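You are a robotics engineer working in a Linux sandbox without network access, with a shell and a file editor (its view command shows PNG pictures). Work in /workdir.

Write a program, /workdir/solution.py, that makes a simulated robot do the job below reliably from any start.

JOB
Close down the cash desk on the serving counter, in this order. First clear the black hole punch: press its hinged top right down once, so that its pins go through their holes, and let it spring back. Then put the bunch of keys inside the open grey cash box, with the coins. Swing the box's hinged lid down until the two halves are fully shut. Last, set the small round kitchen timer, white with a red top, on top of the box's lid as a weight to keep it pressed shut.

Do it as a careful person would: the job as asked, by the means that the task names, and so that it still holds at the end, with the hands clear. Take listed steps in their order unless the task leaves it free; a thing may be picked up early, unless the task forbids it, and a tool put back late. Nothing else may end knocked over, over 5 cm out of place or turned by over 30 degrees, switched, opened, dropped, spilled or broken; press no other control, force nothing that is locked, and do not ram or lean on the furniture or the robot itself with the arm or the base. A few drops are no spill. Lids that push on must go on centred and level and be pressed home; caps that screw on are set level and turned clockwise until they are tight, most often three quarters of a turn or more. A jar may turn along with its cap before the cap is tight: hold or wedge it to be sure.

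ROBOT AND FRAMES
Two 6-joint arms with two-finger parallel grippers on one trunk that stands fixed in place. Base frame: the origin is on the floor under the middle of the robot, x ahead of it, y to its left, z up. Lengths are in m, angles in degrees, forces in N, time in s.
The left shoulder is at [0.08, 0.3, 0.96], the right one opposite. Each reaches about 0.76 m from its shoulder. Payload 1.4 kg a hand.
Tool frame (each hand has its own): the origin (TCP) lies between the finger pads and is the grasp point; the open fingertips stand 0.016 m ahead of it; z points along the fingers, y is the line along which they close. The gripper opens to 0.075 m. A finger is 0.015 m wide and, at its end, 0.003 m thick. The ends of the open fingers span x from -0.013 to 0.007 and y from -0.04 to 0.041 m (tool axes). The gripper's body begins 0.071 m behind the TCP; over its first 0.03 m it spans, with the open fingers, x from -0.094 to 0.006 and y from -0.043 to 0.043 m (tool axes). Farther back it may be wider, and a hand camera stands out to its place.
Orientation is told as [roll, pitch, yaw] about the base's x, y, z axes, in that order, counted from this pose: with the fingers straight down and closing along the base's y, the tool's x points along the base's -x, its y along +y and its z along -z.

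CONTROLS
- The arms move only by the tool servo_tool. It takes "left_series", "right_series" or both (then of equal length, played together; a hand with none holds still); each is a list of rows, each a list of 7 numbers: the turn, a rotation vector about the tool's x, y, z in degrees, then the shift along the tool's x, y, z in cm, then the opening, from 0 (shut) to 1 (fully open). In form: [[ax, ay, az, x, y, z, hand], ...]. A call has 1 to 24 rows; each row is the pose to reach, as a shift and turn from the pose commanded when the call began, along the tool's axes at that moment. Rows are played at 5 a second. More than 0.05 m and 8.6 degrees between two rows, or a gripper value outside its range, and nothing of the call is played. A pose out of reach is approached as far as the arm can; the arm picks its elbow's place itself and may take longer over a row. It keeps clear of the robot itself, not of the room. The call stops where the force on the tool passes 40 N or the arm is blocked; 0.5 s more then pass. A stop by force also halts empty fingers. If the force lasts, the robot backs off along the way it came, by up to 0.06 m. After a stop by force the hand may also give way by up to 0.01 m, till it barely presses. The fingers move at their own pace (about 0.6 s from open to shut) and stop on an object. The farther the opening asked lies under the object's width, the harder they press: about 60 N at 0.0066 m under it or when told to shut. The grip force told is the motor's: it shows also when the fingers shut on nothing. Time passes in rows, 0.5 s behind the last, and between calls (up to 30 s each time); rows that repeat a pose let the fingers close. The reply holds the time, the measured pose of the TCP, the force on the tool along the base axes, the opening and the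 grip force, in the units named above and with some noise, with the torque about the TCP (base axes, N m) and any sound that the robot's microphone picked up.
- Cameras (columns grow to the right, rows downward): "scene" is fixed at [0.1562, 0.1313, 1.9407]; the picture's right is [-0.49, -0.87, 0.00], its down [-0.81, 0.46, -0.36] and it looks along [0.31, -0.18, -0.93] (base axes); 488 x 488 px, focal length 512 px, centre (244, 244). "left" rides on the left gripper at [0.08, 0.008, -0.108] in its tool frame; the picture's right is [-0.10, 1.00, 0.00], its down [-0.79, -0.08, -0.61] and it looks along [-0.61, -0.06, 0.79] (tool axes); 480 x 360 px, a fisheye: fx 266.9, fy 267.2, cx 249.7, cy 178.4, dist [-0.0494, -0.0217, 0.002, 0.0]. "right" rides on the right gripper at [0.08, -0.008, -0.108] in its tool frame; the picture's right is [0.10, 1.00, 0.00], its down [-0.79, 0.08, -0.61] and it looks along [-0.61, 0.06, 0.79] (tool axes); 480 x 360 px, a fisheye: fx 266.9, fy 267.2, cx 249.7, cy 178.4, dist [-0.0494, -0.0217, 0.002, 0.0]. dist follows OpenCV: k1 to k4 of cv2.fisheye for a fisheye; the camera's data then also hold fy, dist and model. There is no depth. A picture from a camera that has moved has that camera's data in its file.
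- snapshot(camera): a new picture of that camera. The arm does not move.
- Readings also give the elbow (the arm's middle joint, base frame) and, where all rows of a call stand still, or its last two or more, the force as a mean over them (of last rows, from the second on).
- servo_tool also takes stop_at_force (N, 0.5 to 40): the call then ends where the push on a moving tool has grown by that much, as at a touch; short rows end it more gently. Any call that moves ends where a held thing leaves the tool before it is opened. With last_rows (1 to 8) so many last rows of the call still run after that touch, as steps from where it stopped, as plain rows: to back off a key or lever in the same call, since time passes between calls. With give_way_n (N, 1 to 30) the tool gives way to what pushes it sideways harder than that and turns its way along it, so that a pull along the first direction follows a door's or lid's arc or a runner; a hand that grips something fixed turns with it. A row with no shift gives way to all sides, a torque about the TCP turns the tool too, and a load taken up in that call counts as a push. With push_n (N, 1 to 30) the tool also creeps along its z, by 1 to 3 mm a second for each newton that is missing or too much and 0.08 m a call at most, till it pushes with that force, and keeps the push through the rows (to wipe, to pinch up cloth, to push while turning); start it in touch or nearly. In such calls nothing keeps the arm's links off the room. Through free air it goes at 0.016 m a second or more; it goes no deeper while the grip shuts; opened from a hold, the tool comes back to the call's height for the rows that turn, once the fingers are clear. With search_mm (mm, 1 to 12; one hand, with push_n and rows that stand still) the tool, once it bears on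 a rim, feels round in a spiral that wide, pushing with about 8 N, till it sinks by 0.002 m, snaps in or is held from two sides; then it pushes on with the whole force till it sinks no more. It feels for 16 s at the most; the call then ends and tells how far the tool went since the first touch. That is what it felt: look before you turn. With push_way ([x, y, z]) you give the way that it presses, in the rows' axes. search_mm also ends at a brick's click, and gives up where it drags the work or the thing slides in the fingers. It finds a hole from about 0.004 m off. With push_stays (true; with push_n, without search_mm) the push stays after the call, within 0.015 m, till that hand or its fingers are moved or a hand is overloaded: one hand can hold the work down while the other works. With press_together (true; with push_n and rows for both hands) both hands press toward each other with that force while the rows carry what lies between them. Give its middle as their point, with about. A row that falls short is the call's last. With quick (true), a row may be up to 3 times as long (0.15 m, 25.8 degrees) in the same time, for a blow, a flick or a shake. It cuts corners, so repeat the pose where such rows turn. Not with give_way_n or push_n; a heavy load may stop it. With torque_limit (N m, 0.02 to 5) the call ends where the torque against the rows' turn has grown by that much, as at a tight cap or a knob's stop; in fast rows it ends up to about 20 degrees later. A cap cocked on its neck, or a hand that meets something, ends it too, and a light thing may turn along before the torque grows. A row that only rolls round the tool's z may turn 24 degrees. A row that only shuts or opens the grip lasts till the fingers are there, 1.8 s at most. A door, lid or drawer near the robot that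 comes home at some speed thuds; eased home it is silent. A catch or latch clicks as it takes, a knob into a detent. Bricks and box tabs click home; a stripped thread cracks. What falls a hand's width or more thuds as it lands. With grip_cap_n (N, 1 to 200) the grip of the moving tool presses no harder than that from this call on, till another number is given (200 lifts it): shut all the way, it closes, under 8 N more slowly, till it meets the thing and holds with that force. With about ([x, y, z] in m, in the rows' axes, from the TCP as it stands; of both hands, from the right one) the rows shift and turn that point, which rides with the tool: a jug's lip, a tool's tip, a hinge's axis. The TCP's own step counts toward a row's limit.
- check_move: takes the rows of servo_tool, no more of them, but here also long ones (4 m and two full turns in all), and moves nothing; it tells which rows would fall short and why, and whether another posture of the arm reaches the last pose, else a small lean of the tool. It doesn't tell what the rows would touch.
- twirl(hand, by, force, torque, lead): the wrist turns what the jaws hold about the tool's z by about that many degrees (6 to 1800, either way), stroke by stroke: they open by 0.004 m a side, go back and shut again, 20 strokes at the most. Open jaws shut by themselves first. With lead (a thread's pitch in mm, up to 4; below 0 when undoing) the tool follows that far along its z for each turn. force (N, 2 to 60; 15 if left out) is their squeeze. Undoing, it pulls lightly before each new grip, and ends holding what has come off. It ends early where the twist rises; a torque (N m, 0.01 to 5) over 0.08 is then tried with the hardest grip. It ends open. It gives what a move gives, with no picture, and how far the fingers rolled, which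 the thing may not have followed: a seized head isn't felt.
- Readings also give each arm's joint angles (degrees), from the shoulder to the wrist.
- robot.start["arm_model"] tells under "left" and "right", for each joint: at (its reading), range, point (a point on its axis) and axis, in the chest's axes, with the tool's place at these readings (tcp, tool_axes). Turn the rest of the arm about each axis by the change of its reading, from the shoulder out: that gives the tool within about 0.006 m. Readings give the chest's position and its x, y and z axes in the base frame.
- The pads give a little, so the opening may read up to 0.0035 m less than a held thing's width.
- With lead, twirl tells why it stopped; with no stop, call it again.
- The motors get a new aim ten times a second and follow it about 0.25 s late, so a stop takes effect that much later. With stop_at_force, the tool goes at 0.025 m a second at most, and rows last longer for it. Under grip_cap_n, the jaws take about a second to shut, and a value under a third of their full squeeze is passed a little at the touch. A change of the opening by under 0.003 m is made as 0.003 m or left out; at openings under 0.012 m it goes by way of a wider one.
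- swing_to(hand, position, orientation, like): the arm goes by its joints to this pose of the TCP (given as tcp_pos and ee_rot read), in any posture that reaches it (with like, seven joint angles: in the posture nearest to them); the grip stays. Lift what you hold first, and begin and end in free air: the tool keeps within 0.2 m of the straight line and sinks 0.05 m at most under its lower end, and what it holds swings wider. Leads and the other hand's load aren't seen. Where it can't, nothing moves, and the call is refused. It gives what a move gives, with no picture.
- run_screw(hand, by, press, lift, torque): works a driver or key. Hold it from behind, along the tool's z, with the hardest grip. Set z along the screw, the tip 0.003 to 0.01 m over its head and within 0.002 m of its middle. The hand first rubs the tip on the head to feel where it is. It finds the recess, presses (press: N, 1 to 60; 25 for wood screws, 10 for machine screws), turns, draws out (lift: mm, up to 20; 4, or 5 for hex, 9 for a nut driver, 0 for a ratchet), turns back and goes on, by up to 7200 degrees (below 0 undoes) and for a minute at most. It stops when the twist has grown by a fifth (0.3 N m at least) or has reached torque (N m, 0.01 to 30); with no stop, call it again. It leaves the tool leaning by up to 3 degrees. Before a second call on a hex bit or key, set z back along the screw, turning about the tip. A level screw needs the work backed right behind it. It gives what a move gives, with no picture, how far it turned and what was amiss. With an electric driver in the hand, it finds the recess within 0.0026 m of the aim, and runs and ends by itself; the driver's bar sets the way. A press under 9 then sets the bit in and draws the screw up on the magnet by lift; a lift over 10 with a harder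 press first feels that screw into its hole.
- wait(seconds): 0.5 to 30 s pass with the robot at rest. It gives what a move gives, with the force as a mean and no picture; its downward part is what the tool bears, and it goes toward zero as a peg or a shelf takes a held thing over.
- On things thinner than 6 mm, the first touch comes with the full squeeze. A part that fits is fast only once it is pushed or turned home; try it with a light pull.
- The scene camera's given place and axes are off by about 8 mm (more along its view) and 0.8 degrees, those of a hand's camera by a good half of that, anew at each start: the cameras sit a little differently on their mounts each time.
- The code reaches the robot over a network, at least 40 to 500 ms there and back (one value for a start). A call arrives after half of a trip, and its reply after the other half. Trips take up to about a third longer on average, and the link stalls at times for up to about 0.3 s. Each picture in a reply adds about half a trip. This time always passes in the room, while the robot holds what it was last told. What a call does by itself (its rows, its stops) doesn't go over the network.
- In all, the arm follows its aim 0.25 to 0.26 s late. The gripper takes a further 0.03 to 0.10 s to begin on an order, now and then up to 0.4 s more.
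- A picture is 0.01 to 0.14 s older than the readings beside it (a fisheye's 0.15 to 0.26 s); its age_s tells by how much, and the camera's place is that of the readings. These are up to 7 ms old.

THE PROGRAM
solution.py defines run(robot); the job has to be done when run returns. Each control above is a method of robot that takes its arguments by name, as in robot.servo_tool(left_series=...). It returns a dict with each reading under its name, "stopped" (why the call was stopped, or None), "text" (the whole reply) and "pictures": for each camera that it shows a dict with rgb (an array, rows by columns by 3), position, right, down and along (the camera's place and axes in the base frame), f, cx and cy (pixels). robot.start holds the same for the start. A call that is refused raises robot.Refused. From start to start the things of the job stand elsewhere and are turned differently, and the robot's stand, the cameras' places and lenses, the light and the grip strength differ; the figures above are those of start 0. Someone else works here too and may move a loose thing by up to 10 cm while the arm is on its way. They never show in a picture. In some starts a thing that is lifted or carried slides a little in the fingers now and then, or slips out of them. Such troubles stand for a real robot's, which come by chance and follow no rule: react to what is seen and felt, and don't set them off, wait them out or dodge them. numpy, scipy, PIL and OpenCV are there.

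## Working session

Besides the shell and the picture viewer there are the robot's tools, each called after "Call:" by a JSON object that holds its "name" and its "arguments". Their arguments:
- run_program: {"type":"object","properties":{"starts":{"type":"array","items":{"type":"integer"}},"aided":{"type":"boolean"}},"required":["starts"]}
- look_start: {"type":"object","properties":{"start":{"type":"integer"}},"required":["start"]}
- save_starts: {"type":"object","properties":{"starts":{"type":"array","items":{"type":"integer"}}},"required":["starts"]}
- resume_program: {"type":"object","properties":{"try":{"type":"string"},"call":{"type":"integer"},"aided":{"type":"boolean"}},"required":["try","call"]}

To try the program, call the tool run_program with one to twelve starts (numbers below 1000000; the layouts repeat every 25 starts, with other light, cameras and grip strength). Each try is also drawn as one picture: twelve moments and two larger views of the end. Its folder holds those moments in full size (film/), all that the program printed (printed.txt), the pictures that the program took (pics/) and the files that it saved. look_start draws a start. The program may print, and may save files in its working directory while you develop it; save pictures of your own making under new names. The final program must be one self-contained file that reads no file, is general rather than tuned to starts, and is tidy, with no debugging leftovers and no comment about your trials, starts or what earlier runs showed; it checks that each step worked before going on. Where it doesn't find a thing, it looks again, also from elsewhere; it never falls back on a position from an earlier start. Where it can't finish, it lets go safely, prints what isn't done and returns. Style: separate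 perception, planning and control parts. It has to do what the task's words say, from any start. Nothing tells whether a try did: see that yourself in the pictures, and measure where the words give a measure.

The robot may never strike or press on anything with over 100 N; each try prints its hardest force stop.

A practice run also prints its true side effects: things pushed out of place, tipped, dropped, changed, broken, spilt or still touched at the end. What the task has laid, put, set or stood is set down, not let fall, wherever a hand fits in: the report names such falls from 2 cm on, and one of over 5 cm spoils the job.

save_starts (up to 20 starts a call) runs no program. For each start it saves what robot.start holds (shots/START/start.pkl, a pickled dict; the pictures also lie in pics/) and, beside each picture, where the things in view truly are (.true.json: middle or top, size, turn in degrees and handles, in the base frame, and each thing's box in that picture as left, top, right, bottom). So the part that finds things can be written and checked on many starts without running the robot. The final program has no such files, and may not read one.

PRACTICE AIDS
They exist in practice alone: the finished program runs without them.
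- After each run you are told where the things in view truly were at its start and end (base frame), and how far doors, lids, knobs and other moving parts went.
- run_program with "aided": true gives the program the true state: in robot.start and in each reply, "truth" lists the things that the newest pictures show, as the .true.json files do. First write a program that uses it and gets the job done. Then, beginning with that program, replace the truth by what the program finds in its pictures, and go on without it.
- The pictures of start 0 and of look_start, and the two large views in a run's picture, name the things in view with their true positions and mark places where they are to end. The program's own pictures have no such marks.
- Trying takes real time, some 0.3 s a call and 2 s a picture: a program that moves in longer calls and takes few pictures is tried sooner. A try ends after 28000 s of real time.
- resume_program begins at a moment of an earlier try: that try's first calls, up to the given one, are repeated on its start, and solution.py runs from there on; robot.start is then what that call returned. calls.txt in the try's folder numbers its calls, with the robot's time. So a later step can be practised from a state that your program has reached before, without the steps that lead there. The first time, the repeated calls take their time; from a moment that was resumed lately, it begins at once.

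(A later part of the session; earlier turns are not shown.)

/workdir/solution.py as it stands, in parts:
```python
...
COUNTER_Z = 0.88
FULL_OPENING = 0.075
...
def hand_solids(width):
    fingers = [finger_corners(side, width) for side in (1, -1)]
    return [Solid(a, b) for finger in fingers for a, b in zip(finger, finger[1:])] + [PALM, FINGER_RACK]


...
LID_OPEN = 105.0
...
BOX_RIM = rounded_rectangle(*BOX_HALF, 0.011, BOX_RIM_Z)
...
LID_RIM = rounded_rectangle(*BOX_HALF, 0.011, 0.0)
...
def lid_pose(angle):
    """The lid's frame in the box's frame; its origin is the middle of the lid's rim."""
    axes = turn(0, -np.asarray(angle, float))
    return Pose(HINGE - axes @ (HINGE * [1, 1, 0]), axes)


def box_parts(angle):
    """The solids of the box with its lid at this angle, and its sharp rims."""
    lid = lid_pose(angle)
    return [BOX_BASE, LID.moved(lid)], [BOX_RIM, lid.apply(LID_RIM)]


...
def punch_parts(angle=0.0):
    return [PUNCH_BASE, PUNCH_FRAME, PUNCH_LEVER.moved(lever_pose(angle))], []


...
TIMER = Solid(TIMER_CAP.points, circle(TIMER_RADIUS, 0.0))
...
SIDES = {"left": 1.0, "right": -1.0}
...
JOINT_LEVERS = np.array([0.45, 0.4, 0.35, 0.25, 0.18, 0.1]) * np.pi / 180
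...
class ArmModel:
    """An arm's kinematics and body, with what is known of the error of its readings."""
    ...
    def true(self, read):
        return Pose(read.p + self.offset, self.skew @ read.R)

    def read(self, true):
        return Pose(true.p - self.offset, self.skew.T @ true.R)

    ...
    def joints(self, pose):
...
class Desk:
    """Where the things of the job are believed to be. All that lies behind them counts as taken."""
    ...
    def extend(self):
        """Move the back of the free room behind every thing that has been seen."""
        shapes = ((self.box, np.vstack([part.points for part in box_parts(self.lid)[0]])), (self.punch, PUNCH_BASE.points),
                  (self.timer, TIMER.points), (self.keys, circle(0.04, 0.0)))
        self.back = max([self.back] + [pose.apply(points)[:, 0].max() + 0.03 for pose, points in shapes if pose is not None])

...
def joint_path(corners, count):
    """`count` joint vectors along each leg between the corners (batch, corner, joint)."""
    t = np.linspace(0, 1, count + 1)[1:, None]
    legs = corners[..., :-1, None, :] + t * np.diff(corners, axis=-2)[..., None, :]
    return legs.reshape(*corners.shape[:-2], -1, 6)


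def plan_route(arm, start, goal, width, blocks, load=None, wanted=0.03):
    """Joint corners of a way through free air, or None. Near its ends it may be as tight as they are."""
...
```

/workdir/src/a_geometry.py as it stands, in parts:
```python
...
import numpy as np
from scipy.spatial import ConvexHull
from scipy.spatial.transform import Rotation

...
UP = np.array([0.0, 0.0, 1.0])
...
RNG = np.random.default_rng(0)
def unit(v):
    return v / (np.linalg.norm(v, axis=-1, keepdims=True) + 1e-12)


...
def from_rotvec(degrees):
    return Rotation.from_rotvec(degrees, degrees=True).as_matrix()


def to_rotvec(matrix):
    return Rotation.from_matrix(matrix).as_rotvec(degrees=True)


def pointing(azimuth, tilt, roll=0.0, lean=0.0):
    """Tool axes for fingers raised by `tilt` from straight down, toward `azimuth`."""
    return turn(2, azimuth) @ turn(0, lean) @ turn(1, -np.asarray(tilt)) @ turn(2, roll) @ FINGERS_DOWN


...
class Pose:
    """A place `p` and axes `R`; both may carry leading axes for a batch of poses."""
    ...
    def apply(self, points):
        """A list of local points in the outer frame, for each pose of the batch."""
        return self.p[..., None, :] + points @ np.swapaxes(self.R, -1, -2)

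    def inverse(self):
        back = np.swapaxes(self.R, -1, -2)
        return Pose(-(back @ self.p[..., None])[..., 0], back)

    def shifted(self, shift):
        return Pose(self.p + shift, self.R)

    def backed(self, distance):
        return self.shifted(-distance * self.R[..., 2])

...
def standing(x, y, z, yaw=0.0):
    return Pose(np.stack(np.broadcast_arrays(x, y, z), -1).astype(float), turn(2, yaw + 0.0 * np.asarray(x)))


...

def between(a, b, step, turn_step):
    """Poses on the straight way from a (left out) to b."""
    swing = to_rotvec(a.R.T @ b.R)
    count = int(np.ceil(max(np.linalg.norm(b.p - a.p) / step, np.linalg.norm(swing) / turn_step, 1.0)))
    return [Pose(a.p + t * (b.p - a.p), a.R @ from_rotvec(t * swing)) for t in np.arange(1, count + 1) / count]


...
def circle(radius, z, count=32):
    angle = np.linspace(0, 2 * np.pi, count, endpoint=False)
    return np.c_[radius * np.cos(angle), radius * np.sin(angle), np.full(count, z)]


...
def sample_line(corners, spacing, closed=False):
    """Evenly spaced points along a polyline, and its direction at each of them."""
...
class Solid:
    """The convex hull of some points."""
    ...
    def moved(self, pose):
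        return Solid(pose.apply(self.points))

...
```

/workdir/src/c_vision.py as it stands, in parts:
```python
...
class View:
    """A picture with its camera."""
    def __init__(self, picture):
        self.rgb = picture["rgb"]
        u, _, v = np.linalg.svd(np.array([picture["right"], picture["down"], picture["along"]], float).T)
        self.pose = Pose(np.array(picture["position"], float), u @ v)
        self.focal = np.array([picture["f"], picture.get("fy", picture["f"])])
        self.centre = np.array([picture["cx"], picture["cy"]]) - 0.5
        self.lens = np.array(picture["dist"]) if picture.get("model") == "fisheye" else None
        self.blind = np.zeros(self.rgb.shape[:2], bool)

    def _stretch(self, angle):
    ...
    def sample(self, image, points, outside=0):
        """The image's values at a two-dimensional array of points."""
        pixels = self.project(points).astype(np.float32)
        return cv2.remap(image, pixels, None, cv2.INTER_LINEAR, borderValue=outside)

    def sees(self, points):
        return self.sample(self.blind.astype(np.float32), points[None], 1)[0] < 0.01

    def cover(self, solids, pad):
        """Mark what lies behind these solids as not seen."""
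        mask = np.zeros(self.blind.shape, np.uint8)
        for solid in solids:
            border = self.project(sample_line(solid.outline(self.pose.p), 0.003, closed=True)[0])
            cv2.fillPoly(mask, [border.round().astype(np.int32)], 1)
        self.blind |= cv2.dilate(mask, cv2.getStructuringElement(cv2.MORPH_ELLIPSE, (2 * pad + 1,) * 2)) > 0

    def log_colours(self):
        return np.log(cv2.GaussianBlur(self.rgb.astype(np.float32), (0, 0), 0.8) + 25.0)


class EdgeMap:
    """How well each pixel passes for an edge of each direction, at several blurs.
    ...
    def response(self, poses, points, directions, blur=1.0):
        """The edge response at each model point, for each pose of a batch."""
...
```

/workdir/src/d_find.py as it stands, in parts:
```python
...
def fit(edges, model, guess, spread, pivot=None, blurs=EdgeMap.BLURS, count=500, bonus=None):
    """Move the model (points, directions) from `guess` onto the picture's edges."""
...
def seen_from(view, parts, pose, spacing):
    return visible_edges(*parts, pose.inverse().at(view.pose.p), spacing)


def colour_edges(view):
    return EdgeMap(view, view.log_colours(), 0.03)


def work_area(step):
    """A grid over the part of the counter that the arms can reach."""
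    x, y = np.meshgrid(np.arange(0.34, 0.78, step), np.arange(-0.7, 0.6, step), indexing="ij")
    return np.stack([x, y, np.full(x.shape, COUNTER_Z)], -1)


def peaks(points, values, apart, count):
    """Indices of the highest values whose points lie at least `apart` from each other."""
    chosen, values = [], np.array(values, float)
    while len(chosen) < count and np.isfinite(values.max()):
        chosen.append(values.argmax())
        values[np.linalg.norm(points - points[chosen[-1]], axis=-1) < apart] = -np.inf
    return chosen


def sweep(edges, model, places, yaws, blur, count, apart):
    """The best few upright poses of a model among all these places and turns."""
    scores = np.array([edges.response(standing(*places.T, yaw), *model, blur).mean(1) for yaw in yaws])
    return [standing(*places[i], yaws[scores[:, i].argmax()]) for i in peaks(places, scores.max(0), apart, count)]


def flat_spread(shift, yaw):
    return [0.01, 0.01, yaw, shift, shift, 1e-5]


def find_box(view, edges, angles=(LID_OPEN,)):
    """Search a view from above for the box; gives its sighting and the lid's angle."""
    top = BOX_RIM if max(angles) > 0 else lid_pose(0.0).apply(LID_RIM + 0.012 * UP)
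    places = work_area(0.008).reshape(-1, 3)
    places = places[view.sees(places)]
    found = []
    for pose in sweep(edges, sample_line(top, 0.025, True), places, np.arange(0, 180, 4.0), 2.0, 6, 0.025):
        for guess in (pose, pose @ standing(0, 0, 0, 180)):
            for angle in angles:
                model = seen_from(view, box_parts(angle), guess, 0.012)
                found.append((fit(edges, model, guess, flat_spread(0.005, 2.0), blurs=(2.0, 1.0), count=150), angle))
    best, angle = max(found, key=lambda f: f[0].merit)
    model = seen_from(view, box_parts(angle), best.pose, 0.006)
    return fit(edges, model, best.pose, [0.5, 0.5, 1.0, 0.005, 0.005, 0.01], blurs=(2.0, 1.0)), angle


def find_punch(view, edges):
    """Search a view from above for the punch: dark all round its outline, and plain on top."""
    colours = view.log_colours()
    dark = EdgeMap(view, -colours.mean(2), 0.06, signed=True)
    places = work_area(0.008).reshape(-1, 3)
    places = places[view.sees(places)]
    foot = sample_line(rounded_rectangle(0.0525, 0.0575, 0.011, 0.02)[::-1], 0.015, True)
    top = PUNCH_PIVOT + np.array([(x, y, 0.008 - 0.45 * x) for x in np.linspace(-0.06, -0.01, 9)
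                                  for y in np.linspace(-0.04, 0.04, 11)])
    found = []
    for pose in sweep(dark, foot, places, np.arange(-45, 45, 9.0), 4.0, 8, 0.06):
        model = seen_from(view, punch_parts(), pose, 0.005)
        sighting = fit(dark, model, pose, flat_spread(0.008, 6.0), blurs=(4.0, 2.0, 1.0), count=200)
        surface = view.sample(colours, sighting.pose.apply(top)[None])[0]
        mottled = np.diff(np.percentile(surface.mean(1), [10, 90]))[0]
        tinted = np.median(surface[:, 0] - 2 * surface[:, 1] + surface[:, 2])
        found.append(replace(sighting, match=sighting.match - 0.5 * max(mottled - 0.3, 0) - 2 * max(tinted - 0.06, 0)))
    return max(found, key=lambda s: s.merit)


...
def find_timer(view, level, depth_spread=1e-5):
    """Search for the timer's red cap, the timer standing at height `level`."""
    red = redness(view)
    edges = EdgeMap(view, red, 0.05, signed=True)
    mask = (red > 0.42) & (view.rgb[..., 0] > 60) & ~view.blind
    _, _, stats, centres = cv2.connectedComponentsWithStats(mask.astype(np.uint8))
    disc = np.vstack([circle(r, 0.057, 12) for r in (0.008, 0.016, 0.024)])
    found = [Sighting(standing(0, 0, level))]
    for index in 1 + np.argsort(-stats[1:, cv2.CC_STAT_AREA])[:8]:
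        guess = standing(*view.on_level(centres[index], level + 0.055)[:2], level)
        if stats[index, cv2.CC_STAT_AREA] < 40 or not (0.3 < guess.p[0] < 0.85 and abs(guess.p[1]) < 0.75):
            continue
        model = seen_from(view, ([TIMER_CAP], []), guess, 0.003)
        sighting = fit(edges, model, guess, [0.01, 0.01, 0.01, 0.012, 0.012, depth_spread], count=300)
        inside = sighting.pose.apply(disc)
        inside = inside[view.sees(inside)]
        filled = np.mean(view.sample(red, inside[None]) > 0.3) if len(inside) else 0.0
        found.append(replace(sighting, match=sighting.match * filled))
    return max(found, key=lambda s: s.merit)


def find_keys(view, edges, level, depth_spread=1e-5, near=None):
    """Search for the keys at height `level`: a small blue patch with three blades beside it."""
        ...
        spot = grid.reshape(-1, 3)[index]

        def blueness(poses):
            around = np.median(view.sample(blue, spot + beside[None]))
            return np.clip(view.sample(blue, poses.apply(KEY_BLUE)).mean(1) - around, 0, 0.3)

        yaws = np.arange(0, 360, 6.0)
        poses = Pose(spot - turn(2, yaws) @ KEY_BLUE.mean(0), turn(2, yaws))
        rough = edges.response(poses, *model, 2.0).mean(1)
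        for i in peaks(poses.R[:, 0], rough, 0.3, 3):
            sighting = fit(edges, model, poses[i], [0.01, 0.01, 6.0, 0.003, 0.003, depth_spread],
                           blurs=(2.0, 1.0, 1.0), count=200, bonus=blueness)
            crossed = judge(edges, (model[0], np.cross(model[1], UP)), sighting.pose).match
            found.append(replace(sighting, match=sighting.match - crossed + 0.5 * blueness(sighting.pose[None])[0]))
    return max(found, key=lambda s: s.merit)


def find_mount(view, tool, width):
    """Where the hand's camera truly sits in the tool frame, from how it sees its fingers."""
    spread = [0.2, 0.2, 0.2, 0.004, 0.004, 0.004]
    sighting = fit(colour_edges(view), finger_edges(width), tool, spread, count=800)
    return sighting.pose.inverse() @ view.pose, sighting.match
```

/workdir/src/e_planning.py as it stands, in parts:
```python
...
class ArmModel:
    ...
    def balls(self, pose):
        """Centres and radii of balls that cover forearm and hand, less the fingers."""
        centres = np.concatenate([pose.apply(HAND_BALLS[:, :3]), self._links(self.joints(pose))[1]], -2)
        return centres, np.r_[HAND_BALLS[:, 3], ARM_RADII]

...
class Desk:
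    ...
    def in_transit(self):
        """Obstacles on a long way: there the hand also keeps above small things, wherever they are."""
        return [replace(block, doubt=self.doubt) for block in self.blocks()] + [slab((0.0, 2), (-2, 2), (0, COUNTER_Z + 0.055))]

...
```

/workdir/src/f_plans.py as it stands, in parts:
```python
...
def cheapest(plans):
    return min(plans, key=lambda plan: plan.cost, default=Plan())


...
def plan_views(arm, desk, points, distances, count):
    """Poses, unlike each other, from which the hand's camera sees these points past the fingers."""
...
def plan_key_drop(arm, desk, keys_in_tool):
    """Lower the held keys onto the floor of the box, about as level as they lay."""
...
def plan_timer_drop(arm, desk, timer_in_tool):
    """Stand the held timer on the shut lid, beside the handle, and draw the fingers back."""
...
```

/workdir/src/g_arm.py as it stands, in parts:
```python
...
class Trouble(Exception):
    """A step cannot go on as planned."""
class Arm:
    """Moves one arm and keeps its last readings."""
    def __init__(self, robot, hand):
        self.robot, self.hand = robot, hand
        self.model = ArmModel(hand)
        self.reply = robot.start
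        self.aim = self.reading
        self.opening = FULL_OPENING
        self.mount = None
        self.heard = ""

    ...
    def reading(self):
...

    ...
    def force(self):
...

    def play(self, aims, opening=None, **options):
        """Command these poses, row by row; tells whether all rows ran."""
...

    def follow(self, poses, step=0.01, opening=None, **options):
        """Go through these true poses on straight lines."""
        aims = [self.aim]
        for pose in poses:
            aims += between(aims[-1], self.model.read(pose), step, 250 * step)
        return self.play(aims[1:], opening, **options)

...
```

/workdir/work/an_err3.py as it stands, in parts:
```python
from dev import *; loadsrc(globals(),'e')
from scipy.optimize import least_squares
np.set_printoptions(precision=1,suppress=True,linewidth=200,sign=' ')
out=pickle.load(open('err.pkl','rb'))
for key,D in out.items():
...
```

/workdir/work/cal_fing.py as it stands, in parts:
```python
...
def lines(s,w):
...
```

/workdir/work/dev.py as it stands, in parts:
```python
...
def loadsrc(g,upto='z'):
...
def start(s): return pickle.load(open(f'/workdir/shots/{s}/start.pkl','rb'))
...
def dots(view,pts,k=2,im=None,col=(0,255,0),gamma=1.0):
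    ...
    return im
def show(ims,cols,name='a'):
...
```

```bash
cd /workdir; python3 - <<'EOF'
p='/workdir/src/a_geometry.py'; s=open(p).read()
s=s.replace("from scipy.spatial import ConvexHull\n","from scipy.optimize import least_squares\nfrom scipy.spatial import ConvexHull\n")
s=s.replace('''def between(a, b''','''def apart(a, b):
    """Distance and angle between two poses."""
    return np.linalg.norm(a.p - b.p), np.linalg.norm(to_rotvec(a.R.T @ b.R))


def upright(pose, level=None):
    return standing(*pose.p[:2], pose.p[2] if level is None else level, pose.yaw)


def between(a, b''')
open(p,'w').write(s)

p='/workdir/src/c_vision.py'; s=open(p).read()
s=s.replace('''        self.blind = np.zeros(self.rgb.shape[:2], bool)
''','''        rows, cols = np.indices(self.rgb.shape[:2])
        self.blind = (self.lens is not None) & (np.hypot(cols - self.centre[0], rows - self.centre[1]) > self.focal[0])
''')
s=s.replace('''    def log_colours(self):''','''    def cover_balls(self, centres, radii):
        corners = unit(RNG.normal(size=(60, 3)))
        self.cover([Solid(centre + radius * corners) for centre, radius in zip(centres, radii)], 2)

    def log_colours(self):''')
open(p,'w').write(s)

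p='/workdir/src/d_find.py'; s=open(p).read()
s=s.replace("def peaks(points, values, apart, count):","def peaks(points, values, spacing, count):").replace("at least `apart` from","at least `spacing` from").replace("axis=-1) < apart]","axis=-1) < spacing]")
s=s.replace("blur, count, apart):","blur, count, spacing):").replace("scores.max(0), apart, count)","scores.max(0), spacing, count)")
s=s.replace("2.0, 6, 0.025)","2.0, 10, 0.025)")
s=s.replace('''def find_punch(view, edges):
    """Search a view from above for the punch: dark all round its outline, and plain on top."""
    colours = view.log_colours()
    dark = EdgeMap(view, -colours.mean(2), 0.06, signed=True)
''','''def track_box(view, edges, guess, angle, spread, pivot=None, starts=1):
    """Fit the box near where it is believed to be."""
    rough = max((fit(edges, seen_from(view, box_parts(angle), guess, 0.008), guess, spread, pivot) for _ in range(starts)),
                key=lambda s: s.match * s.share)
    model = seen_from(view, box_parts(angle), rough.pose, 0.006)
    return fit(edges, model, rough.pose, np.minimum(spread, [1, 1, 1, 0.003, 0.003, 0.003]), pivot, (2.0, 1.0, 1.0))


def dark_edges(view):
    return EdgeMap(view, -view.log_colours().mean(2), 0.06, signed=True)


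def track_punch(view, guess):
    edges = dark_edges(view)
    rough = fit(edges, seen_from(view, punch_parts(), guess, 0.004), guess, flat_spread(0.008, 4.0))
    return fit(edges, seen_from(view, punch_parts(), rough.pose, 0.003), rough.pose, [0.3, 0.3, 2.0, 0.003, 0.003, 0.002], blurs=(2.0, 1.0))


def find_punch(view):
    """Search a view from above for the punch: dark all round its outline, and plain on top."""
    colours = view.log_colours()
    dark = dark_edges(view)
''')
s=s.replace("filled = np.mean(view.sample(red, inside[None]) > 0.3)","filled = np.mean(view.sample(red, inside[None]) > 0.15)")
s=s.replace('''        rough = edges.response(poses, *model, 2.0).mean(1)
''','''        blurs = (4.0, 2.0, 1.0) if np.linalg.norm(spot - view.pose.p) < 0.001 * view.focal[0] else (2.0, 1.0, 1.0)
        rough = edges.response(poses, *model, blurs[0]).mean(1)
''').replace("blurs=(2.0, 1.0, 1.0), count=200, bonus","blurs=blurs, count=200, bonus")
open(p,'w').write(s)
EOF
cat > src/e_z_calibrate.py <<'EOF'


def calibrate(looks, box):
    """Each arm's errors and the box's true place, from looks (hand, joint readings, tool pose in the box's frame)."""
    usual = np.array([1.0, 2.0, 2.0, 3.5, 2.0, 2.5, 0.008, 0.008, 0.006])

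    def unpack(x):
        errors = x[3:].reshape(2, 9) * usual
        models = {hand: ArmModel(hand, e[:6], e[6:]) for hand, e in zip(SIDES, errors)}
        return models, standing(*(box.p[:2] + 0.015 * x[:2]), COUNTER_Z, box.yaw + x[2])

    def misfit(x):
        models, place = unpack(x)
        pairs = [(models[hand].pose(joints), place @ tool) for hand, joints, tool in looks]
        return np.concatenate([x] + [np.r_[(a.p - b.p) / 0.003, to_rotvec(a.R @ b.R.T) / 0.6] for a, b in pairs])

    solution = least_squares(misfit, np.zeros(21), loss="soft_l1", f_scale=2.0)
    return *unpack(solution.x), np.abs(solution.fun[21:]).max()
EOF
python3 - <<'EOF'
p='/workdir/src/g_arm.py'; s=open(p).read()
a=s.index('    def follow(')
s=s[:a]+'''    def follow(self, poses, step=0.008, opening=None, rest=1):
        """Go through these true poses on straight lines."""
        aims = [self.aim]
        for pose in poses:
            aims += between(aims[-1], self.model.read(pose), step, min(600 * step, 7.5))
        if not self.play(aims[1:] + aims[-1:] * rest, opening):
            raise Trouble(f"the {self.hand} arm was stopped: {self.reply['stopped']}")

    def travel(self, goal, blocks, opening=None, load=None):
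        """Go to `goal` through free air."""
        corners = plan_route(self.model, self.pose, goal, max(self.width, opening or 0.0), blocks, load)
        if corners is None:
            raise Trouble(f"the {self.hand} arm has no free way")
        for leg in zip(corners, corners[1:]):
            count = 1 + int(np.linalg.norm((leg[1] - leg[0]) * JOINT_LEVERS) / 0.02 + np.abs(leg[1] - leg[0]).max() / 20)
            self.follow(self.model.pose(joint_path(np.array(leg), count)), 0.028, opening)

    def settle(self, goal, tolerance=0.002):
        """Take out what friction in the joints leaves between the tool and its goal."""
        for _ in range(3):
            miss, swing = goal.p - self.pose.p, to_rotvec(goal.R @ self.pose.R.T)
            if np.linalg.norm(miss) < tolerance and np.linalg.norm(swing) < 1.0:
                break
            self.play(between(self.aim, Pose(self.aim.p + 0.7 * miss, from_rotvec(0.7 * swing) @ self.aim.R), 0.008, 3.0))

    def slide(self, goal):
        """Make a short, straight move to `goal`, and stop short rather than force it."""
        while True:
            miss = goal.p - self.pose.p
            shift = miss * min(1.0, 0.025 / (np.linalg.norm(miss) + 1e-9))
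            before = self.pose.p
            ran = self.play(between(self.aim, Pose(self.aim.p + shift, goal.R @ self.pose.R.T @ self.aim.R), 0.007, 3.0))
            if not ran or np.linalg.norm(before + shift - self.pose.p) > 0.014:
                raise Trouble(f"the {self.hand} hand met something on its way")
            if np.linalg.norm(miss) <= 0.025:
                return

    def sink(self, goal, depth, enough, step=0.004, slope=np.zeros(3)):
        """Go down in small steps over `goal`, at most to `depth` below it, till enough(lag, below) holds.

        `lag` is how far the tool has stayed behind its command, `below` how far it is under the goal.
        """
        first = self.pose.p[2] - self.aim.p[2]
        for _ in range(40):
            below = goal.p[2] - self.pose.p[2]
            lag = self.pose.p[2] - self.aim.p[2] - first
            log("    sink", f"below {1000 * below:.1f} lag {1000 * lag:.1f}", self.force, 1000 * (goal.p + slope * max(below, 0) - self.pose.p)[:2])
            if enough(lag, below):
                return True
            if below >= depth:
                return False
            aside = (goal.p + slope * max(below, 0) - self.pose.p) * [0.4, 0.4, 0]
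            if not self.play(between(self.aim, self.aim.shifted(aside - step * UP), 0.004, 3.0)):
                return False
        return False

    def grip(self, opening, force=200):
        self.play([self.aim] * 3, opening, grip_cap_n=force)

    def view(self):
        """A new picture of the hand's camera, with its own fingers masked."""
        view = View(self.robot.snapshot(camera=self.hand)["pictures"][self.hand])
        tool = self.model.true(view.pose @ self.told_mount.inverse())
        view.pose = tool @ self.mount
        view.cover([solid.moved(tool) for solid in hand_solids(self.width)], 4)
        return view, tool
'''
s=s.replace('''        self.mount = None
''','''        first_view = View(robot.start["pictures"][hand])
        self.told_mount = self.reading.inverse() @ first_view.pose
        self.mount = find_mount(first_view, self.reading, self.width)
''')
open(p,'w').write(s)
p='/workdir/src/d_find.py'; s=open(p).read()
s=s.replace("    return sighting.pose.inverse() @ view.pose, sighting.match","    log('mount', sighting.match)\n    return (sighting.pose if sighting.match > 0.25 else tool).inverse() @ view.pose")
open(p,'w').write(s)
EOF
cat > src/h_job.py <<'EOF'


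class Job:
    """The four steps, each with its looks, its checks and its retries."""
    SURE = {"box": 0.38, "punch": 0.25, "timer": 0.3, "keys": 0.24}

    def __init__(self, robot):
        self.robot = robot
        self.arms = {hand: Arm(robot, hand) for hand in SIDES}
        self.desk = Desk()
        self.scene_fix = standing(0, 0, 0)
        self.carried = None

    # ---- Looking ---------------------------------------------------------------------

    def scene_view(self):
        view = View(self.robot.snapshot(camera="scene")["pictures"]["scene"])
        view.pose = self.scene_fix @ view.pose
        for arm in self.arms.values():
            view.cover([solid.moved(arm.pose) for solid in hand_solids(arm.width)], 3)
            view.cover_balls(*arm.model.balls(arm.pose))
        return view

    def note(self, name, sighting):
        """Believe a sighting if it is good enough."""
        log("  see", name, 1000 * sighting.pose.p, f"{sighting.pose.yaw:.1f} match {sighting.match:.2f} share {sighting.share:.2f}")
        if sighting.merit < self.SURE[name]:
            return False
        setattr(self.desk, name, sighting.pose)
        self.desk.extend()
        return True

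    def hide_box(self, view):
        view.cover([part.moved(self.desk.box) for part in box_parts(self.desk.lid)[0]], 1)

    def survey(self):
        """Find the things from above, with both arms out of the way."""
        self.park()
        view = self.scene_view()
        edges = colour_edges(view)
        desk = self.desk
        box, desk.lid = find_box(view, edges, desk.box)
        if not self.note("box", box):
            raise Trouble("the cash box is not seen")
        desk.box = upright(box.pose, COUNTER_Z)
        correction = desk.box @ box.pose.inverse()
        view.pose, self.scene_fix = correction @ view.pose, correction @ self.scene_fix
        self.hide_box(view)
        self.note("punch", find_punch(view))
        self.note("timer", find_timer(view, COUNTER_Z))
        self.note("keys", find_keys(view, edges, COUNTER_Z))

    def calibrate(self):
        """Look at the box from several sides with each hand, and learn how the arms misread their poses."""
        desk, looks = self.desk, []
        corners = np.vstack([part.points for part in box_parts(desk.lid)[0]])
        box = desk.box
        desk.doubt = 0.015
        for hand, arm in self.arms.items():
            good = 0
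            for pose in plan_views(arm.model, desk, desk.box.apply(corners), (0.1, 0.22), 6):
                arm.travel(pose, desk.in_transit())
                view, tool = arm.view()
                spread = [1.5] * 3 + [0.005] * 3 if good else [2.5] * 3 + [0.012] * 3
                seen = track_box(view, colour_edges(view), box, desk.lid, spread, tool.p, starts=3)
                look = (hand, arm.model.joints(tool), seen.pose.inverse() @ tool)
                models, place, misfit = calibrate(looks + [look], desk.box)
                log("  cal", hand, f"match {seen.match:.2f} share {seen.share:.2f} misfit {misfit:.1f}", 1000 * place.p[:2], models[hand].joint_error)
                if seen.merit > 0.43 and misfit < 4.5:
                    looks.append(look)
                    arm.model, box, good = models[hand], place, good + 1
                if good == 3:
                    break
            self.park()
            if good < 2:
                raise Trouble(f"the {hand} camera does not find the box where it was")
        models, box, _ = calibrate(looks, desk.box)
        for hand, arm in self.arms.items():
            arm.model = models[hand]
        correction = box @ desk.box.inverse()
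        self.scene_fix = correction @ self.scene_fix
        self.desk = Desk(box, desk.lid, *(None if pose is None else correction @ pose for pose in (desk.punch, desk.timer, desk.keys)))
        self.desk.extend()

    def look_at(self, arm, name):
        """Look at a thing with a hand's camera; tells whether it was found."""
        view, tool = arm.view()
        known = getattr(self.desk, name)
        if name == "box":
            spread = [0.7, 0.7, 1.2, 0.005, 0.005, 0.003]
            return self.note(name, track_box(view, colour_edges(view), upright(known, COUNTER_Z), self.desk.lid, spread, tool.p))
        self.hide_box(view)
        if name == "punch":
            return self.note(name, track_punch(view, upright(known, COUNTER_Z)))
        if name == "timer":
            return self.note(name, find_timer(view, COUNTER_Z, 0.002))
        return self.note(name, find_keys(view, colour_edges(view), COUNTER_Z, 0.001))

    def search_for(self, name):
        """Look for a thing that the scene camera misses, all round the box."""
        for side in (-1, 1) if name == "keys" else (1, -1):
            arm = self.arms["left" if side > 0 else "right"]
            self.park(but=arm)
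            for across in (0.24, 0.36):
                patch = circle(0.08, 0.0, 8) + [0.52, self.desk.box.p[1] + side * across, COUNTER_Z]
                for pose in plan_views(arm.model, self.desk, patch, (0.12, 0.2), 2):
                    arm.travel(pose, self.desk.in_transit(), FULL_OPENING)
                    if self.look_at(arm, name):
                        return
        raise Trouble(f"the {name} cannot be found")

    # ---- Moving ----------------------------------------------------------------------

    def park(self, but=None):
        for hand, arm in self.arms.items():
            rest = Pose(np.array([0.23, 0.42 * SIDES[hand], 1.02]), pointing(20 * SIDES[hand], 15))
            if arm is but or apart(arm.pose, rest)[0] < 0.04:
                continue
            if arm.pose.p[2] < COUNTER_Z + 0.03 and self.desk.box is None:
                arm.follow([arm.pose.shifted([-0.02, 0, 0.04]), rest], 0.025)
            else:
                arm.travel(rest, self.desk.in_transit(), FULL_OPENING)

    def close_in(self, name, planner, opening):
        """Bring a hand to the first pose of the best plan for a thing, and fit the plan to what the hand sees."""
        if getattr(self.desk, name) is None:
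            self.search_for(name)
        arms = self.arms.values()
        for allowed in (0.004, 0.008, 0.012, 0.012):
            plan = cheapest(planner(arm.model, self.desk) for arm in arms)
            if plan.poses is None:
                raise Trouble(f"no hand can get at the {name}")
            arm, believed = self.arms[plan.hand], getattr(self.desk, name)
            log("  plan", name, plan.hand, f"cost {plan.cost:.1f}", arm.model.joints(plan.poses[-1]))
            self.park(but=arm)
            arm.travel(plan.poses[0], self.desk.in_transit(), opening)
            if not self.look_at(arm, name):
                setattr(self.desk, name, believed if name == "box" else None)
                raise Trouble(f"the {name} is not where it was")
            seen = getattr(self.desk, name)
            shift, swing = apart(seen, believed)
            if shift < allowed and swing < 6:
                return arm, seen @ believed.inverse() @ plan.poses
        raise Trouble(f"the {name} keeps changing its place")

    # ---- The steps -------------------------------------------------------------------

    def clear_punch(self):
        arm, (_, over, touch, pressed) = self.close_in("punch", plan_punch_press, 0.0)
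        arm.slide(over)
        arm.settle(over)
        stroke = pressed.p - touch.p
        arm.sink(touch, 0.04, lambda lag, below: arm.force[2] > 31, 0.008, stroke / -stroke[2])
        arm.follow([over], 0.008)
        arm.follow([over.backed(0.03)])

    def stow_keys(self):
        arm, (above, _, grasp) = self.close_in("keys", plan_key_grasp, KEY_OPENING)
        arm.slide(grasp.shifted(0.014 * UP))
        arm.settle(grasp.shifted(0.012 * UP))
        if not arm.sink(grasp, 0.014, lambda lag, below: lag > 0.006):
            raise Trouble("the fingers do not find the counter")
        arm.grip(0.0)
        keys_in_tool = grasp.inverse() @ self.desk.keys
        log("  grip", arm.width)
        arm.follow([grasp.shifted(0.012 * UP), above])
        log("  lifted", arm.width)
        arm.view()
        if arm.width < 0.006:
            raise Trouble("the fingers missed the keys")
        load = keys_in_tool.apply(KEY_OUTLINE)
        plan = plan_key_drop(arm.model, self.desk, keys_in_tool)
        arm.travel(plan.poses[0], self.desk.in_transit(), load=load)
        believed = self.desk.box
        self.look_at(arm, "box")
        over, _, down = self.desk.box @ believed.inverse() @ plan.poses
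        arm.slide(down.shifted(unit(over.p - down.p) * 0.012))
        arm.sink(down, -0.002, lambda lag, below: lag > 0.006)
        log("  release", arm.width)
        arm.grip(min(arm.width + 0.012, FULL_OPENING))
        arm.follow([over])
        arm.view()
        self.desk.keys = None

    def shut_lid(self):
        arm, poses = self.close_in("box", plan_lid_swing, FULL_OPENING)
        arm.slide(poses[1])
        arm.view()
        for i in range(2, len(poses.p), 2):
            arm.follow(poses[i:i + 2], 0.008, rest=0)
            log("   lid", 1000 * (poses[i:i + 2][-1].p - arm.pose.p), arm.force, arm.heard)
            self.scene_view()
        self.desk.lid = 0.0
        arm, (above, over, touch, _) = self.close_in("box", plan_lid_press, 0.0)
        arm.slide(over)
        arm.sink(touch, 0.03, lambda lag, below: lag > 0.03, 0.008)
        log("  pressed", arm.heard)
        arm.follow([over, above])

    def weight_lid(self):
        arm, (_, _, grasp, lifted) = self.close_in("timer", plan_timer_grasp, FULL_OPENING)
        arm.slide(grasp.backed(0.045))
        arm.settle(grasp.backed(0.045))
        arm.slide(grasp)
        arm.settle(grasp, 0.003)
        arm.grip(0.0, 30)
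        log("  grip", arm.width, 1000 * (grasp.p - arm.pose.p))
        timer_in_tool = arm.pose.inverse() @ self.desk.timer
        timer_in_tool.p[1] = 0.0
        self.desk.timer = None
        arm.follow([lifted, lifted.shifted(0.01 * UP)])
        arm.view()
        plan = plan_timer_drop(arm.model, self.desk, timer_in_tool)
        arm.travel(plan.poses[0], self.desk.in_transit(), load=timer_in_tool.apply(TIMER.points[::3]))
        believed = self.desk.box
        self.look_at(arm, "box")
        over, down, _, clear = self.desk.box @ believed.inverse() @ plan.poses
        arm.slide(down.shifted(0.014 * UP))
        arm.settle(down.shifted(0.012 * UP))
        arm.sink(down, 0.014, lambda lag, below: lag > 0.006)
        arm.grip(FULL_OPENING)
        self.desk.timer = arm.pose @ timer_in_tool
        arm.follow([arm.pose.shifted(0.002 * UP), clear])
        arm.view()


def run(robot):
    job = Job(robot)
    watch(job)
    try:
        job.survey()
        job.calibrate()
        for step in (job.clear_punch, job.stow_keys, job.shut_lid, job.weight_lid):
            log(step.__name__)
            step()
        job.park()
        job.scene_view()
    finally:
        dump(job)
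EOF
python3 - <<'EOF'
p='/workdir/src/d_find.py'; s=open(p).read()
a=s.index('def find_box('); b=s.index('def track_box(')
s=s[:a]+'''def find_box(view, edges, before=None):
    """Search a view from above for the box; gives its sighting and the lid's angle.

    A box that has been seen `before` may have had its lid moved since.
    """
    places = work_area(0.008).reshape(-1, 3)
    places = places[view.sees(places)]
    kinds = [(BOX_RIM, (LID_OPEN,))]
    if before is not None:
        kinds = [(BOX_RIM, (LID_OPEN, 95.0, 85.0, 75.0)), (lid_pose(0.0).apply(LID_RIM + 0.024 * UP), (0.0,))]
    found = []
    for top, angles in kinds:
        guesses = sweep(edges, sample_line(top, 0.025, True), places, np.arange(0, 180, 4.0), 2.0, 10, 0.025)
        guesses += [guess @ standing(0, 0, 0, 180) for guess in guesses]
        if before is not None:
            guesses = [guess for guess in guesses if apart(guess, before)[1] < 90] + [upright(before, COUNTER_Z)]
        for guess in guesses:
            for angle in angles:
                model = seen_from(view, box_parts(angle), guess, 0.012)
                found.append((fit(edges, model, guess, flat_spread(0.005, 2.0), blurs=(2.0, 1.0), count=150), angle))
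    best, angle = max(found, key=lambda f: f[0].merit)
    model = seen_from(view, box_parts(angle), best.pose, 0.006)
    return fit(edges, model, best.pose, [0.3, 0.3, 1.0, 0.005, 0.005, 0.01], blurs=(2.0, 1.0)), angle


'''+s[b:]
open(p,'w').write(s)
EOF
cat > work/debug.py <<'EOF'


import pickle, copy
np.set_printoptions(precision=1, suppress=True, linewidth=200)
VIEWS, LINES, CLOCK = [], [], [0]
def log(*a):
    line = " ".join(f"{x:.4g}" if isinstance(x, float) else str(x) for x in a)
    LINES.append(f"[{CLOCK[0]}] " + line)
    if not line.startswith("  "): print(LINES[-1])
def watch(job):
    class Spy:
        def __init__(s, r): s.r = r; s.start = r.start; s.Refused = r.Refused
        def __getattr__(s, n):
            def f(**k):
                CLOCK[0] += 1; r = getattr(s.r, n)(**k)
                if r.get("stopped"): log("STOPPED", r["stopped"])
                for l in r.get("text", "").splitlines():
                    if l.startswith("heard"): log(l)
                if n == "snapshot":
                    c = k["camera"]; a = job.arms.get(c)
                    VIEWS.append(dict(n=CLOCK[0], cam=c, pic=r["pictures"][c], truth=r.get("truth"), fix=(job.scene_fix.p, job.scene_fix.R),
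                        desk={k: (v.p, v.R) if isinstance(v, Pose) else v for k, v in vars(job.desk).items()},
                        arms={h: dict(read=(a.reading.p, a.reading.R), err=a.model.joint_error, base=a.model.base, width=a.width,
                                      mount=(a.mount.p, a.mount.R), told=(a.told_mount.p, a.told_mount.R)) for h, a in job.arms.items()}))
                return r
            return f
    job.robot = Spy(job.robot)
    for a in job.arms.values(): a.robot = job.robot
def dump(job):
    pickle.dump(VIEWS, open("views.pkl", "wb")); open("log.txt", "w").write("\n".join(LINES) + "\n")
EOF
cat > work/build.sh <<'EOF'
cd /workdir; cat src/*.py work/debug.py > solution.py; python3 -c "import ast;ast.parse(open('solution.py').read())"; python3 -m pyflakes solution.py 2>/dev/null | head
EOF
sh work/build.sh
```

```text
(no output)
```

Call:
{"name": "run_program", "arguments": {"starts": [5], "aided": true}}

```text
start 5: the program crashed; ended at 87 s after 26 calls; force stops 0; side effects: none; picture: runs/008_start5/film.png
truly, at the start (base frame, m): hole punch lever middle [0.51, 0.21, 0.938], turned to -0.0 degrees (shut 0.0, open 16.0); bunch of keys middle [0.468, -0.442, 0.883], turned -13.0 degrees; cash box top [0.509, -0.09, 0.884], turned 7.0 degrees; cash box lid middle [0.493, 0.039, 1.014], turned to 105.0 degrees (shut 0.0, open 105.0); kitchen timer middle [0.491, 0.08, 0.897], turned 83.0 degrees; coin middle [0.44, -0.129, 0.885], turned 111.0 degrees; hole punch middle [0.52, 0.21, 0.899], turned -90.0 degrees; coin middle [0.431, -0.08, 0.885], turned -49.0 degrees; coin middle [0.489, -0.119, 0.885], turned 71.0 degrees; coin middle [0.48, -0.07, 0.885], turned -89.0 degrees; cash box middle [0.509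, -0.09, 0.906], turned 7.0 degrees; dial middle [0.491, 0.08, 0.928], turned to 0.0 degrees (shut 0.0, open 355.0); coin middle [0.538, -0.11, 0.885], turned 31.0 degrees; coin middle [0.529, -0.061, 0.885], turned -129.0 degrees; coin middle [0.587, -0.1, 0.885], turned -9.0 degrees; guest pager middle [0.67, 0.3, 0.89], turned -90.0 degrees
truly, at the end (base frame, m): hole punch lever middle [0.51, 0.21, 0.938], turned to -0.0 degrees (shut 0.0, open 16.0); bunch of keys middle [0.468, -0.442, 0.883], turned -13.0 degrees; cash box top [0.509, -0.09, 0.884], turned 7.0 degrees; cash box lid middle [0.493, 0.039, 1.014], turned to 105.0 degrees (shut 0.0, open 105.0); kitchen timer middle [0.491, 0.08, 0.897], turned 83.0 degrees; hole punch middle [0.52, 0.21, 0.899], turned -90.0 degrees; dial middle [0.491, 0.08, 0.928], turned to 0.0 degrees (shut 0.0, open 355.0); guest pager middle [0.67, 0.16, 0.89], turned -90.0 degrees; guest pager middle [0.67, 0.3, 0.89], turned -90.0 degrees; coin middle [0.529, -0.061, 0.885], turned -129.0 degrees; coin middle [0.48, -0.07, 0.885], turned -89.0 degrees; coin middle [0.578, -0.051, 0.885], turned -169.0 degrees; coin middle [0.431, -0.08, 0.885], turned -49.0 degrees; cash box middle [0.509, -0.09, 0.906], turned 7.0 degrees; coin middle [0.538, -0.11, 0.885], turned 31.0 degrees; coin middle [0.489, -0.119, 0.885], turned 71.0 degrees
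truly, parts that move: hole punch lever turns from 0 (shut) to 16 (open) degrees: -0 at the start, -0 to -0 on the way, -0 at the end; cash box lid turns from 0 (shut) to 105 (open) degrees: 105 at the start, 105 to 105 on the way, 105 at the end; dial turns from 0 (shut) to 355 (open) degrees: 0 at the start, 0 to 0 on the way, 0 at the end; card reader cancel key slides from 0 (shut) to 2 (open) mm: -0 at the start, -0 to -0 on the way, -0 at the end; card reader enter key slides from 0 (shut) to 2 (open) mm: -0 at the start, -0 to -0 on the way, -0 at the end; coffee machine switch turns from -7 (shut) to 7 (open) degrees: -7 at the start, -7 to -7 on the way, -7 at the end; card reader five key slides from 0 (shut) to 2 (open) mm: -0 at the start, -0 to -0 on the way, -0 at the end
[0] mount 0.5257
[0] mount 0.5347
[23] clear_punch
Traceback (most recent call last):
  File "solution.py", line 1384, in run
    step()
    ~~~~^^
  File "solution.py", line 1298, in clear_punch
    arm, (_, over, touch, pressed) = self.close_in("punch", plan_punch_press, 0.0)
                                     ~~~~~~~~~~~~~^^^^^^^^^^^^^^^^^^^^^^^^^^^^^^^^
  File "solution.py", line 1288, in close_in
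    raise Trouble(f"the {name} is not where it was")
<run_path>.Trouble: the punch is not where it was
```

```bash
cd /workdir; cat runs/008_start5/log.txt; python3 work/sheet.py 8 4 400; cat >> work/dev.py <<'EOF'
def rundir(n,s=None): return glob.glob(f'/workdir/runs/{n:03d}_start{"*" if s is None else s}')[0]
def views(n,s=None): return pickle.load(open(rundir(n,s)+'/views.pkl','rb'))
def rebuild(g,V):
    """View (masked, posed as in the program), tool, desk"""
    Pose=g['Pose']; v=g['View'](V['pic']); d=g['Desk'](**{k:(Pose(*x) if isinstance(x,tuple) else x) for k,x in V['desk'].items()})
    ms={}
    for h,a in V['arms'].items():
        m=g['ArmModel'](h,a['err']); m.base=a['base']; ms[h]=m
    if V['cam']=='scene':
        v.pose=Pose(*V['fix'])@v.pose
        for h,a in V['arms'].items():
            t=ms[h].true(Pose(*a['read'])); v.cover([s.moved(t) for s in g['hand_solids'](a['width'])],3); v.cover_balls(*ms[h].balls(t))
        return v,None,d
    a=V['arms'][V['cam']]; t=ms[V['cam']].true(v.pose@Pose(*a['told']).inverse()); v.pose=t@Pose(*a['mount'])
    v.cover([s.moved(t) for s in g['hand_solids'](a['width'])],4)
    return v,t,d
def log(*a): pass
EOF
```

```text
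[0] mount 0.5257
[0] mount 0.5347
[3]   see box [489.2 -94.6 882.6] 7.2 match 0.54 share 1.00
[3]   see punch [499.4 203.8 880. ] 0.1 match 0.47 share 1.00
[3]   see timer [471.4  73.8 880. ] 0.0 match 0.67 share 0.47
[3]   see keys [ 451.9 -450.2  880. ] -10.0 match 0.41 share 1.00
[6]   cal left match 0.50 share 0.98 misfit 0.4 [492.4 -92.5] [-0.2 -2.3 -1.3  3.5  0.7 -0.1]
[8]   cal left match 0.56 share 0.87 misfit 1.8 [498.6 -92.2] [-0.3 -2.1 -0.   1.9  0.4 -0.1]
[10]   cal left match 0.50 share 0.93 misfit 1.8 [500.2 -92. ] [-0.2 -1.7 -0.4  1.8  0.4  0.1]
[15]   cal right match 0.57 share 0.97 misfit 1.8 [502.6 -90.7] [-0.2  0.2  0.5  1.4  0.3 -1.8]
[18]   cal right match 0.56 share 0.78 misfit 1.8 [504.1 -89.6] [-0.5  0.3  0.2  1.5  0.6 -1.5]
[21]   cal right match 0.58 share 0.81 misfit 1.8 [504.1 -88.7] [-0.3  0.2  0.8  0.9  0.7 -1.9]
[23] clear_punch
[23]   plan punch left cost 0.8 [-12.5  33.   73.4  61.9  -0.4   0. ]
[26]   see punch [532.7 222.5 879.7] -2.4 match 0.19 share 0.91
```

View /workdir/work/a.png

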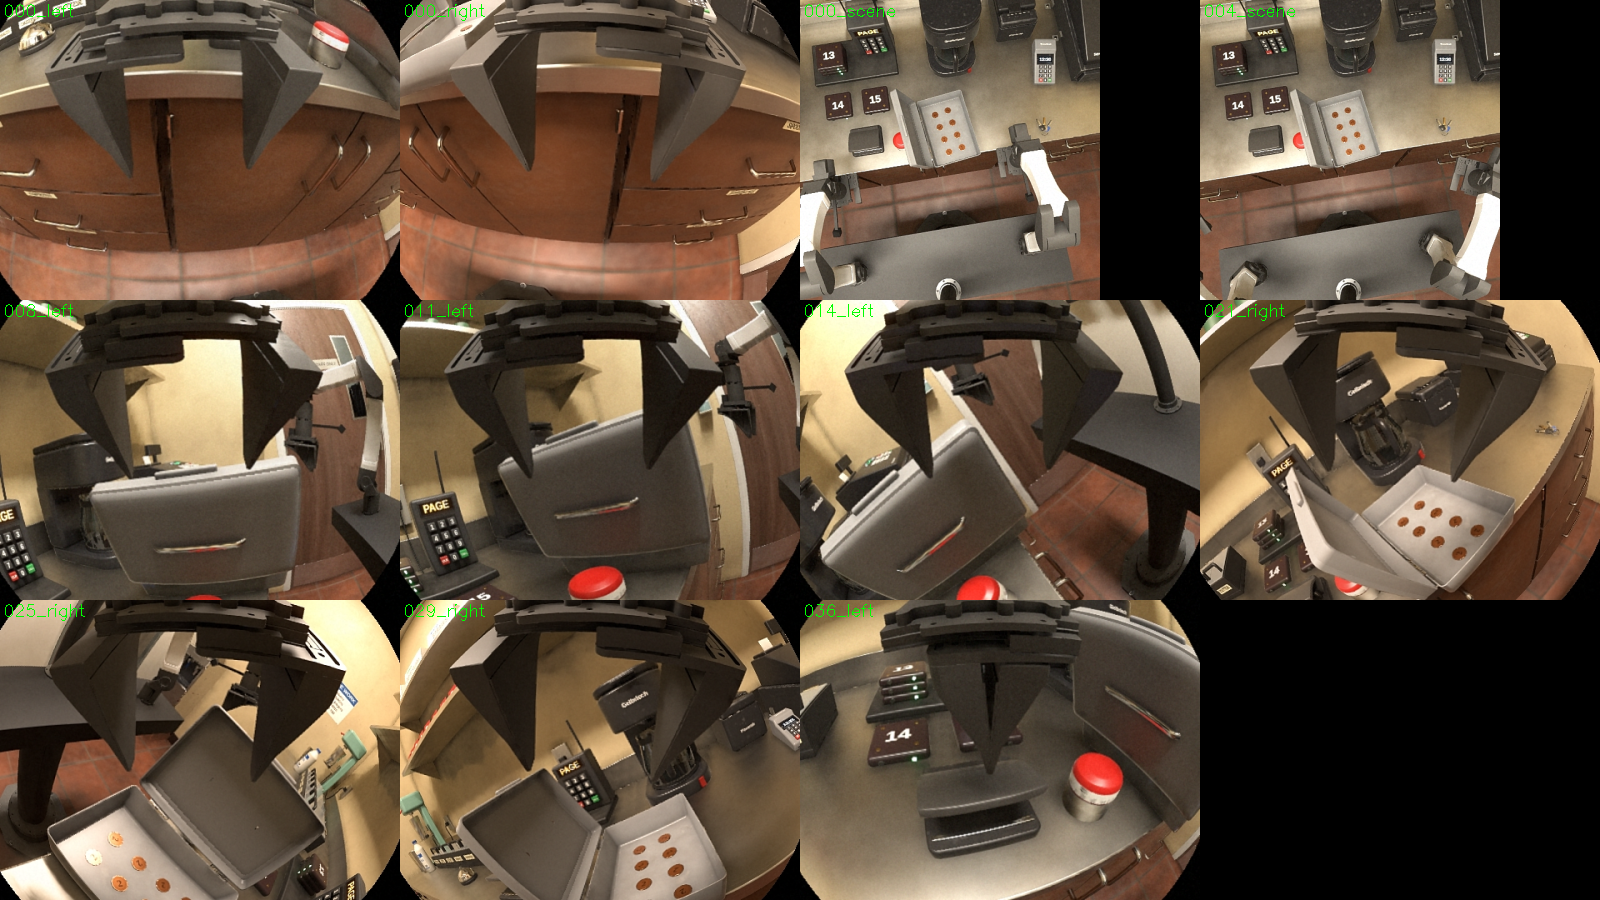

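```bash
cd /workdir/work; cat > t_punch.py <<'EOF'
from dev import *; loadsrc(globals(),'f')
V=views(8)[-1]; v,t,d=rebuild(globals(),V); ims=[]
g=upright(d.punch,.88)
for E in (dark_edges(v),colour_edges(v),EdgeMap(v,v.log_colours(),.015)):
    M=seen_from(v,punch_parts(),g,.003); s=fit(E,M,g,flat_spread(.008,4)); print(s.pose.p,s.pose.yaw,s.match)
    ims.append(dots(v,s.pose.apply(M[0]),3,gamma=.6)[::-1,::-1][450:1000,380:950])
ims.append(dots(v,np.zeros((0,3)),3,gamma=.6)[::-1,::-1][450:1000,380:950])
show(ims,2)
EOF
OMP_NUM_THREADS=1 python3 t_punch.py
```

```text
[0.53254035 0.22240228 0.88000123] -2.559609043012873 0.1821370882408641
[0.53129316 0.22415494 0.88000122] 0.9535368425900462 0.2804532525663692
[0.53108808 0.22451934 0.88000076] 1.4625722702760195 0.30989259992327006
```

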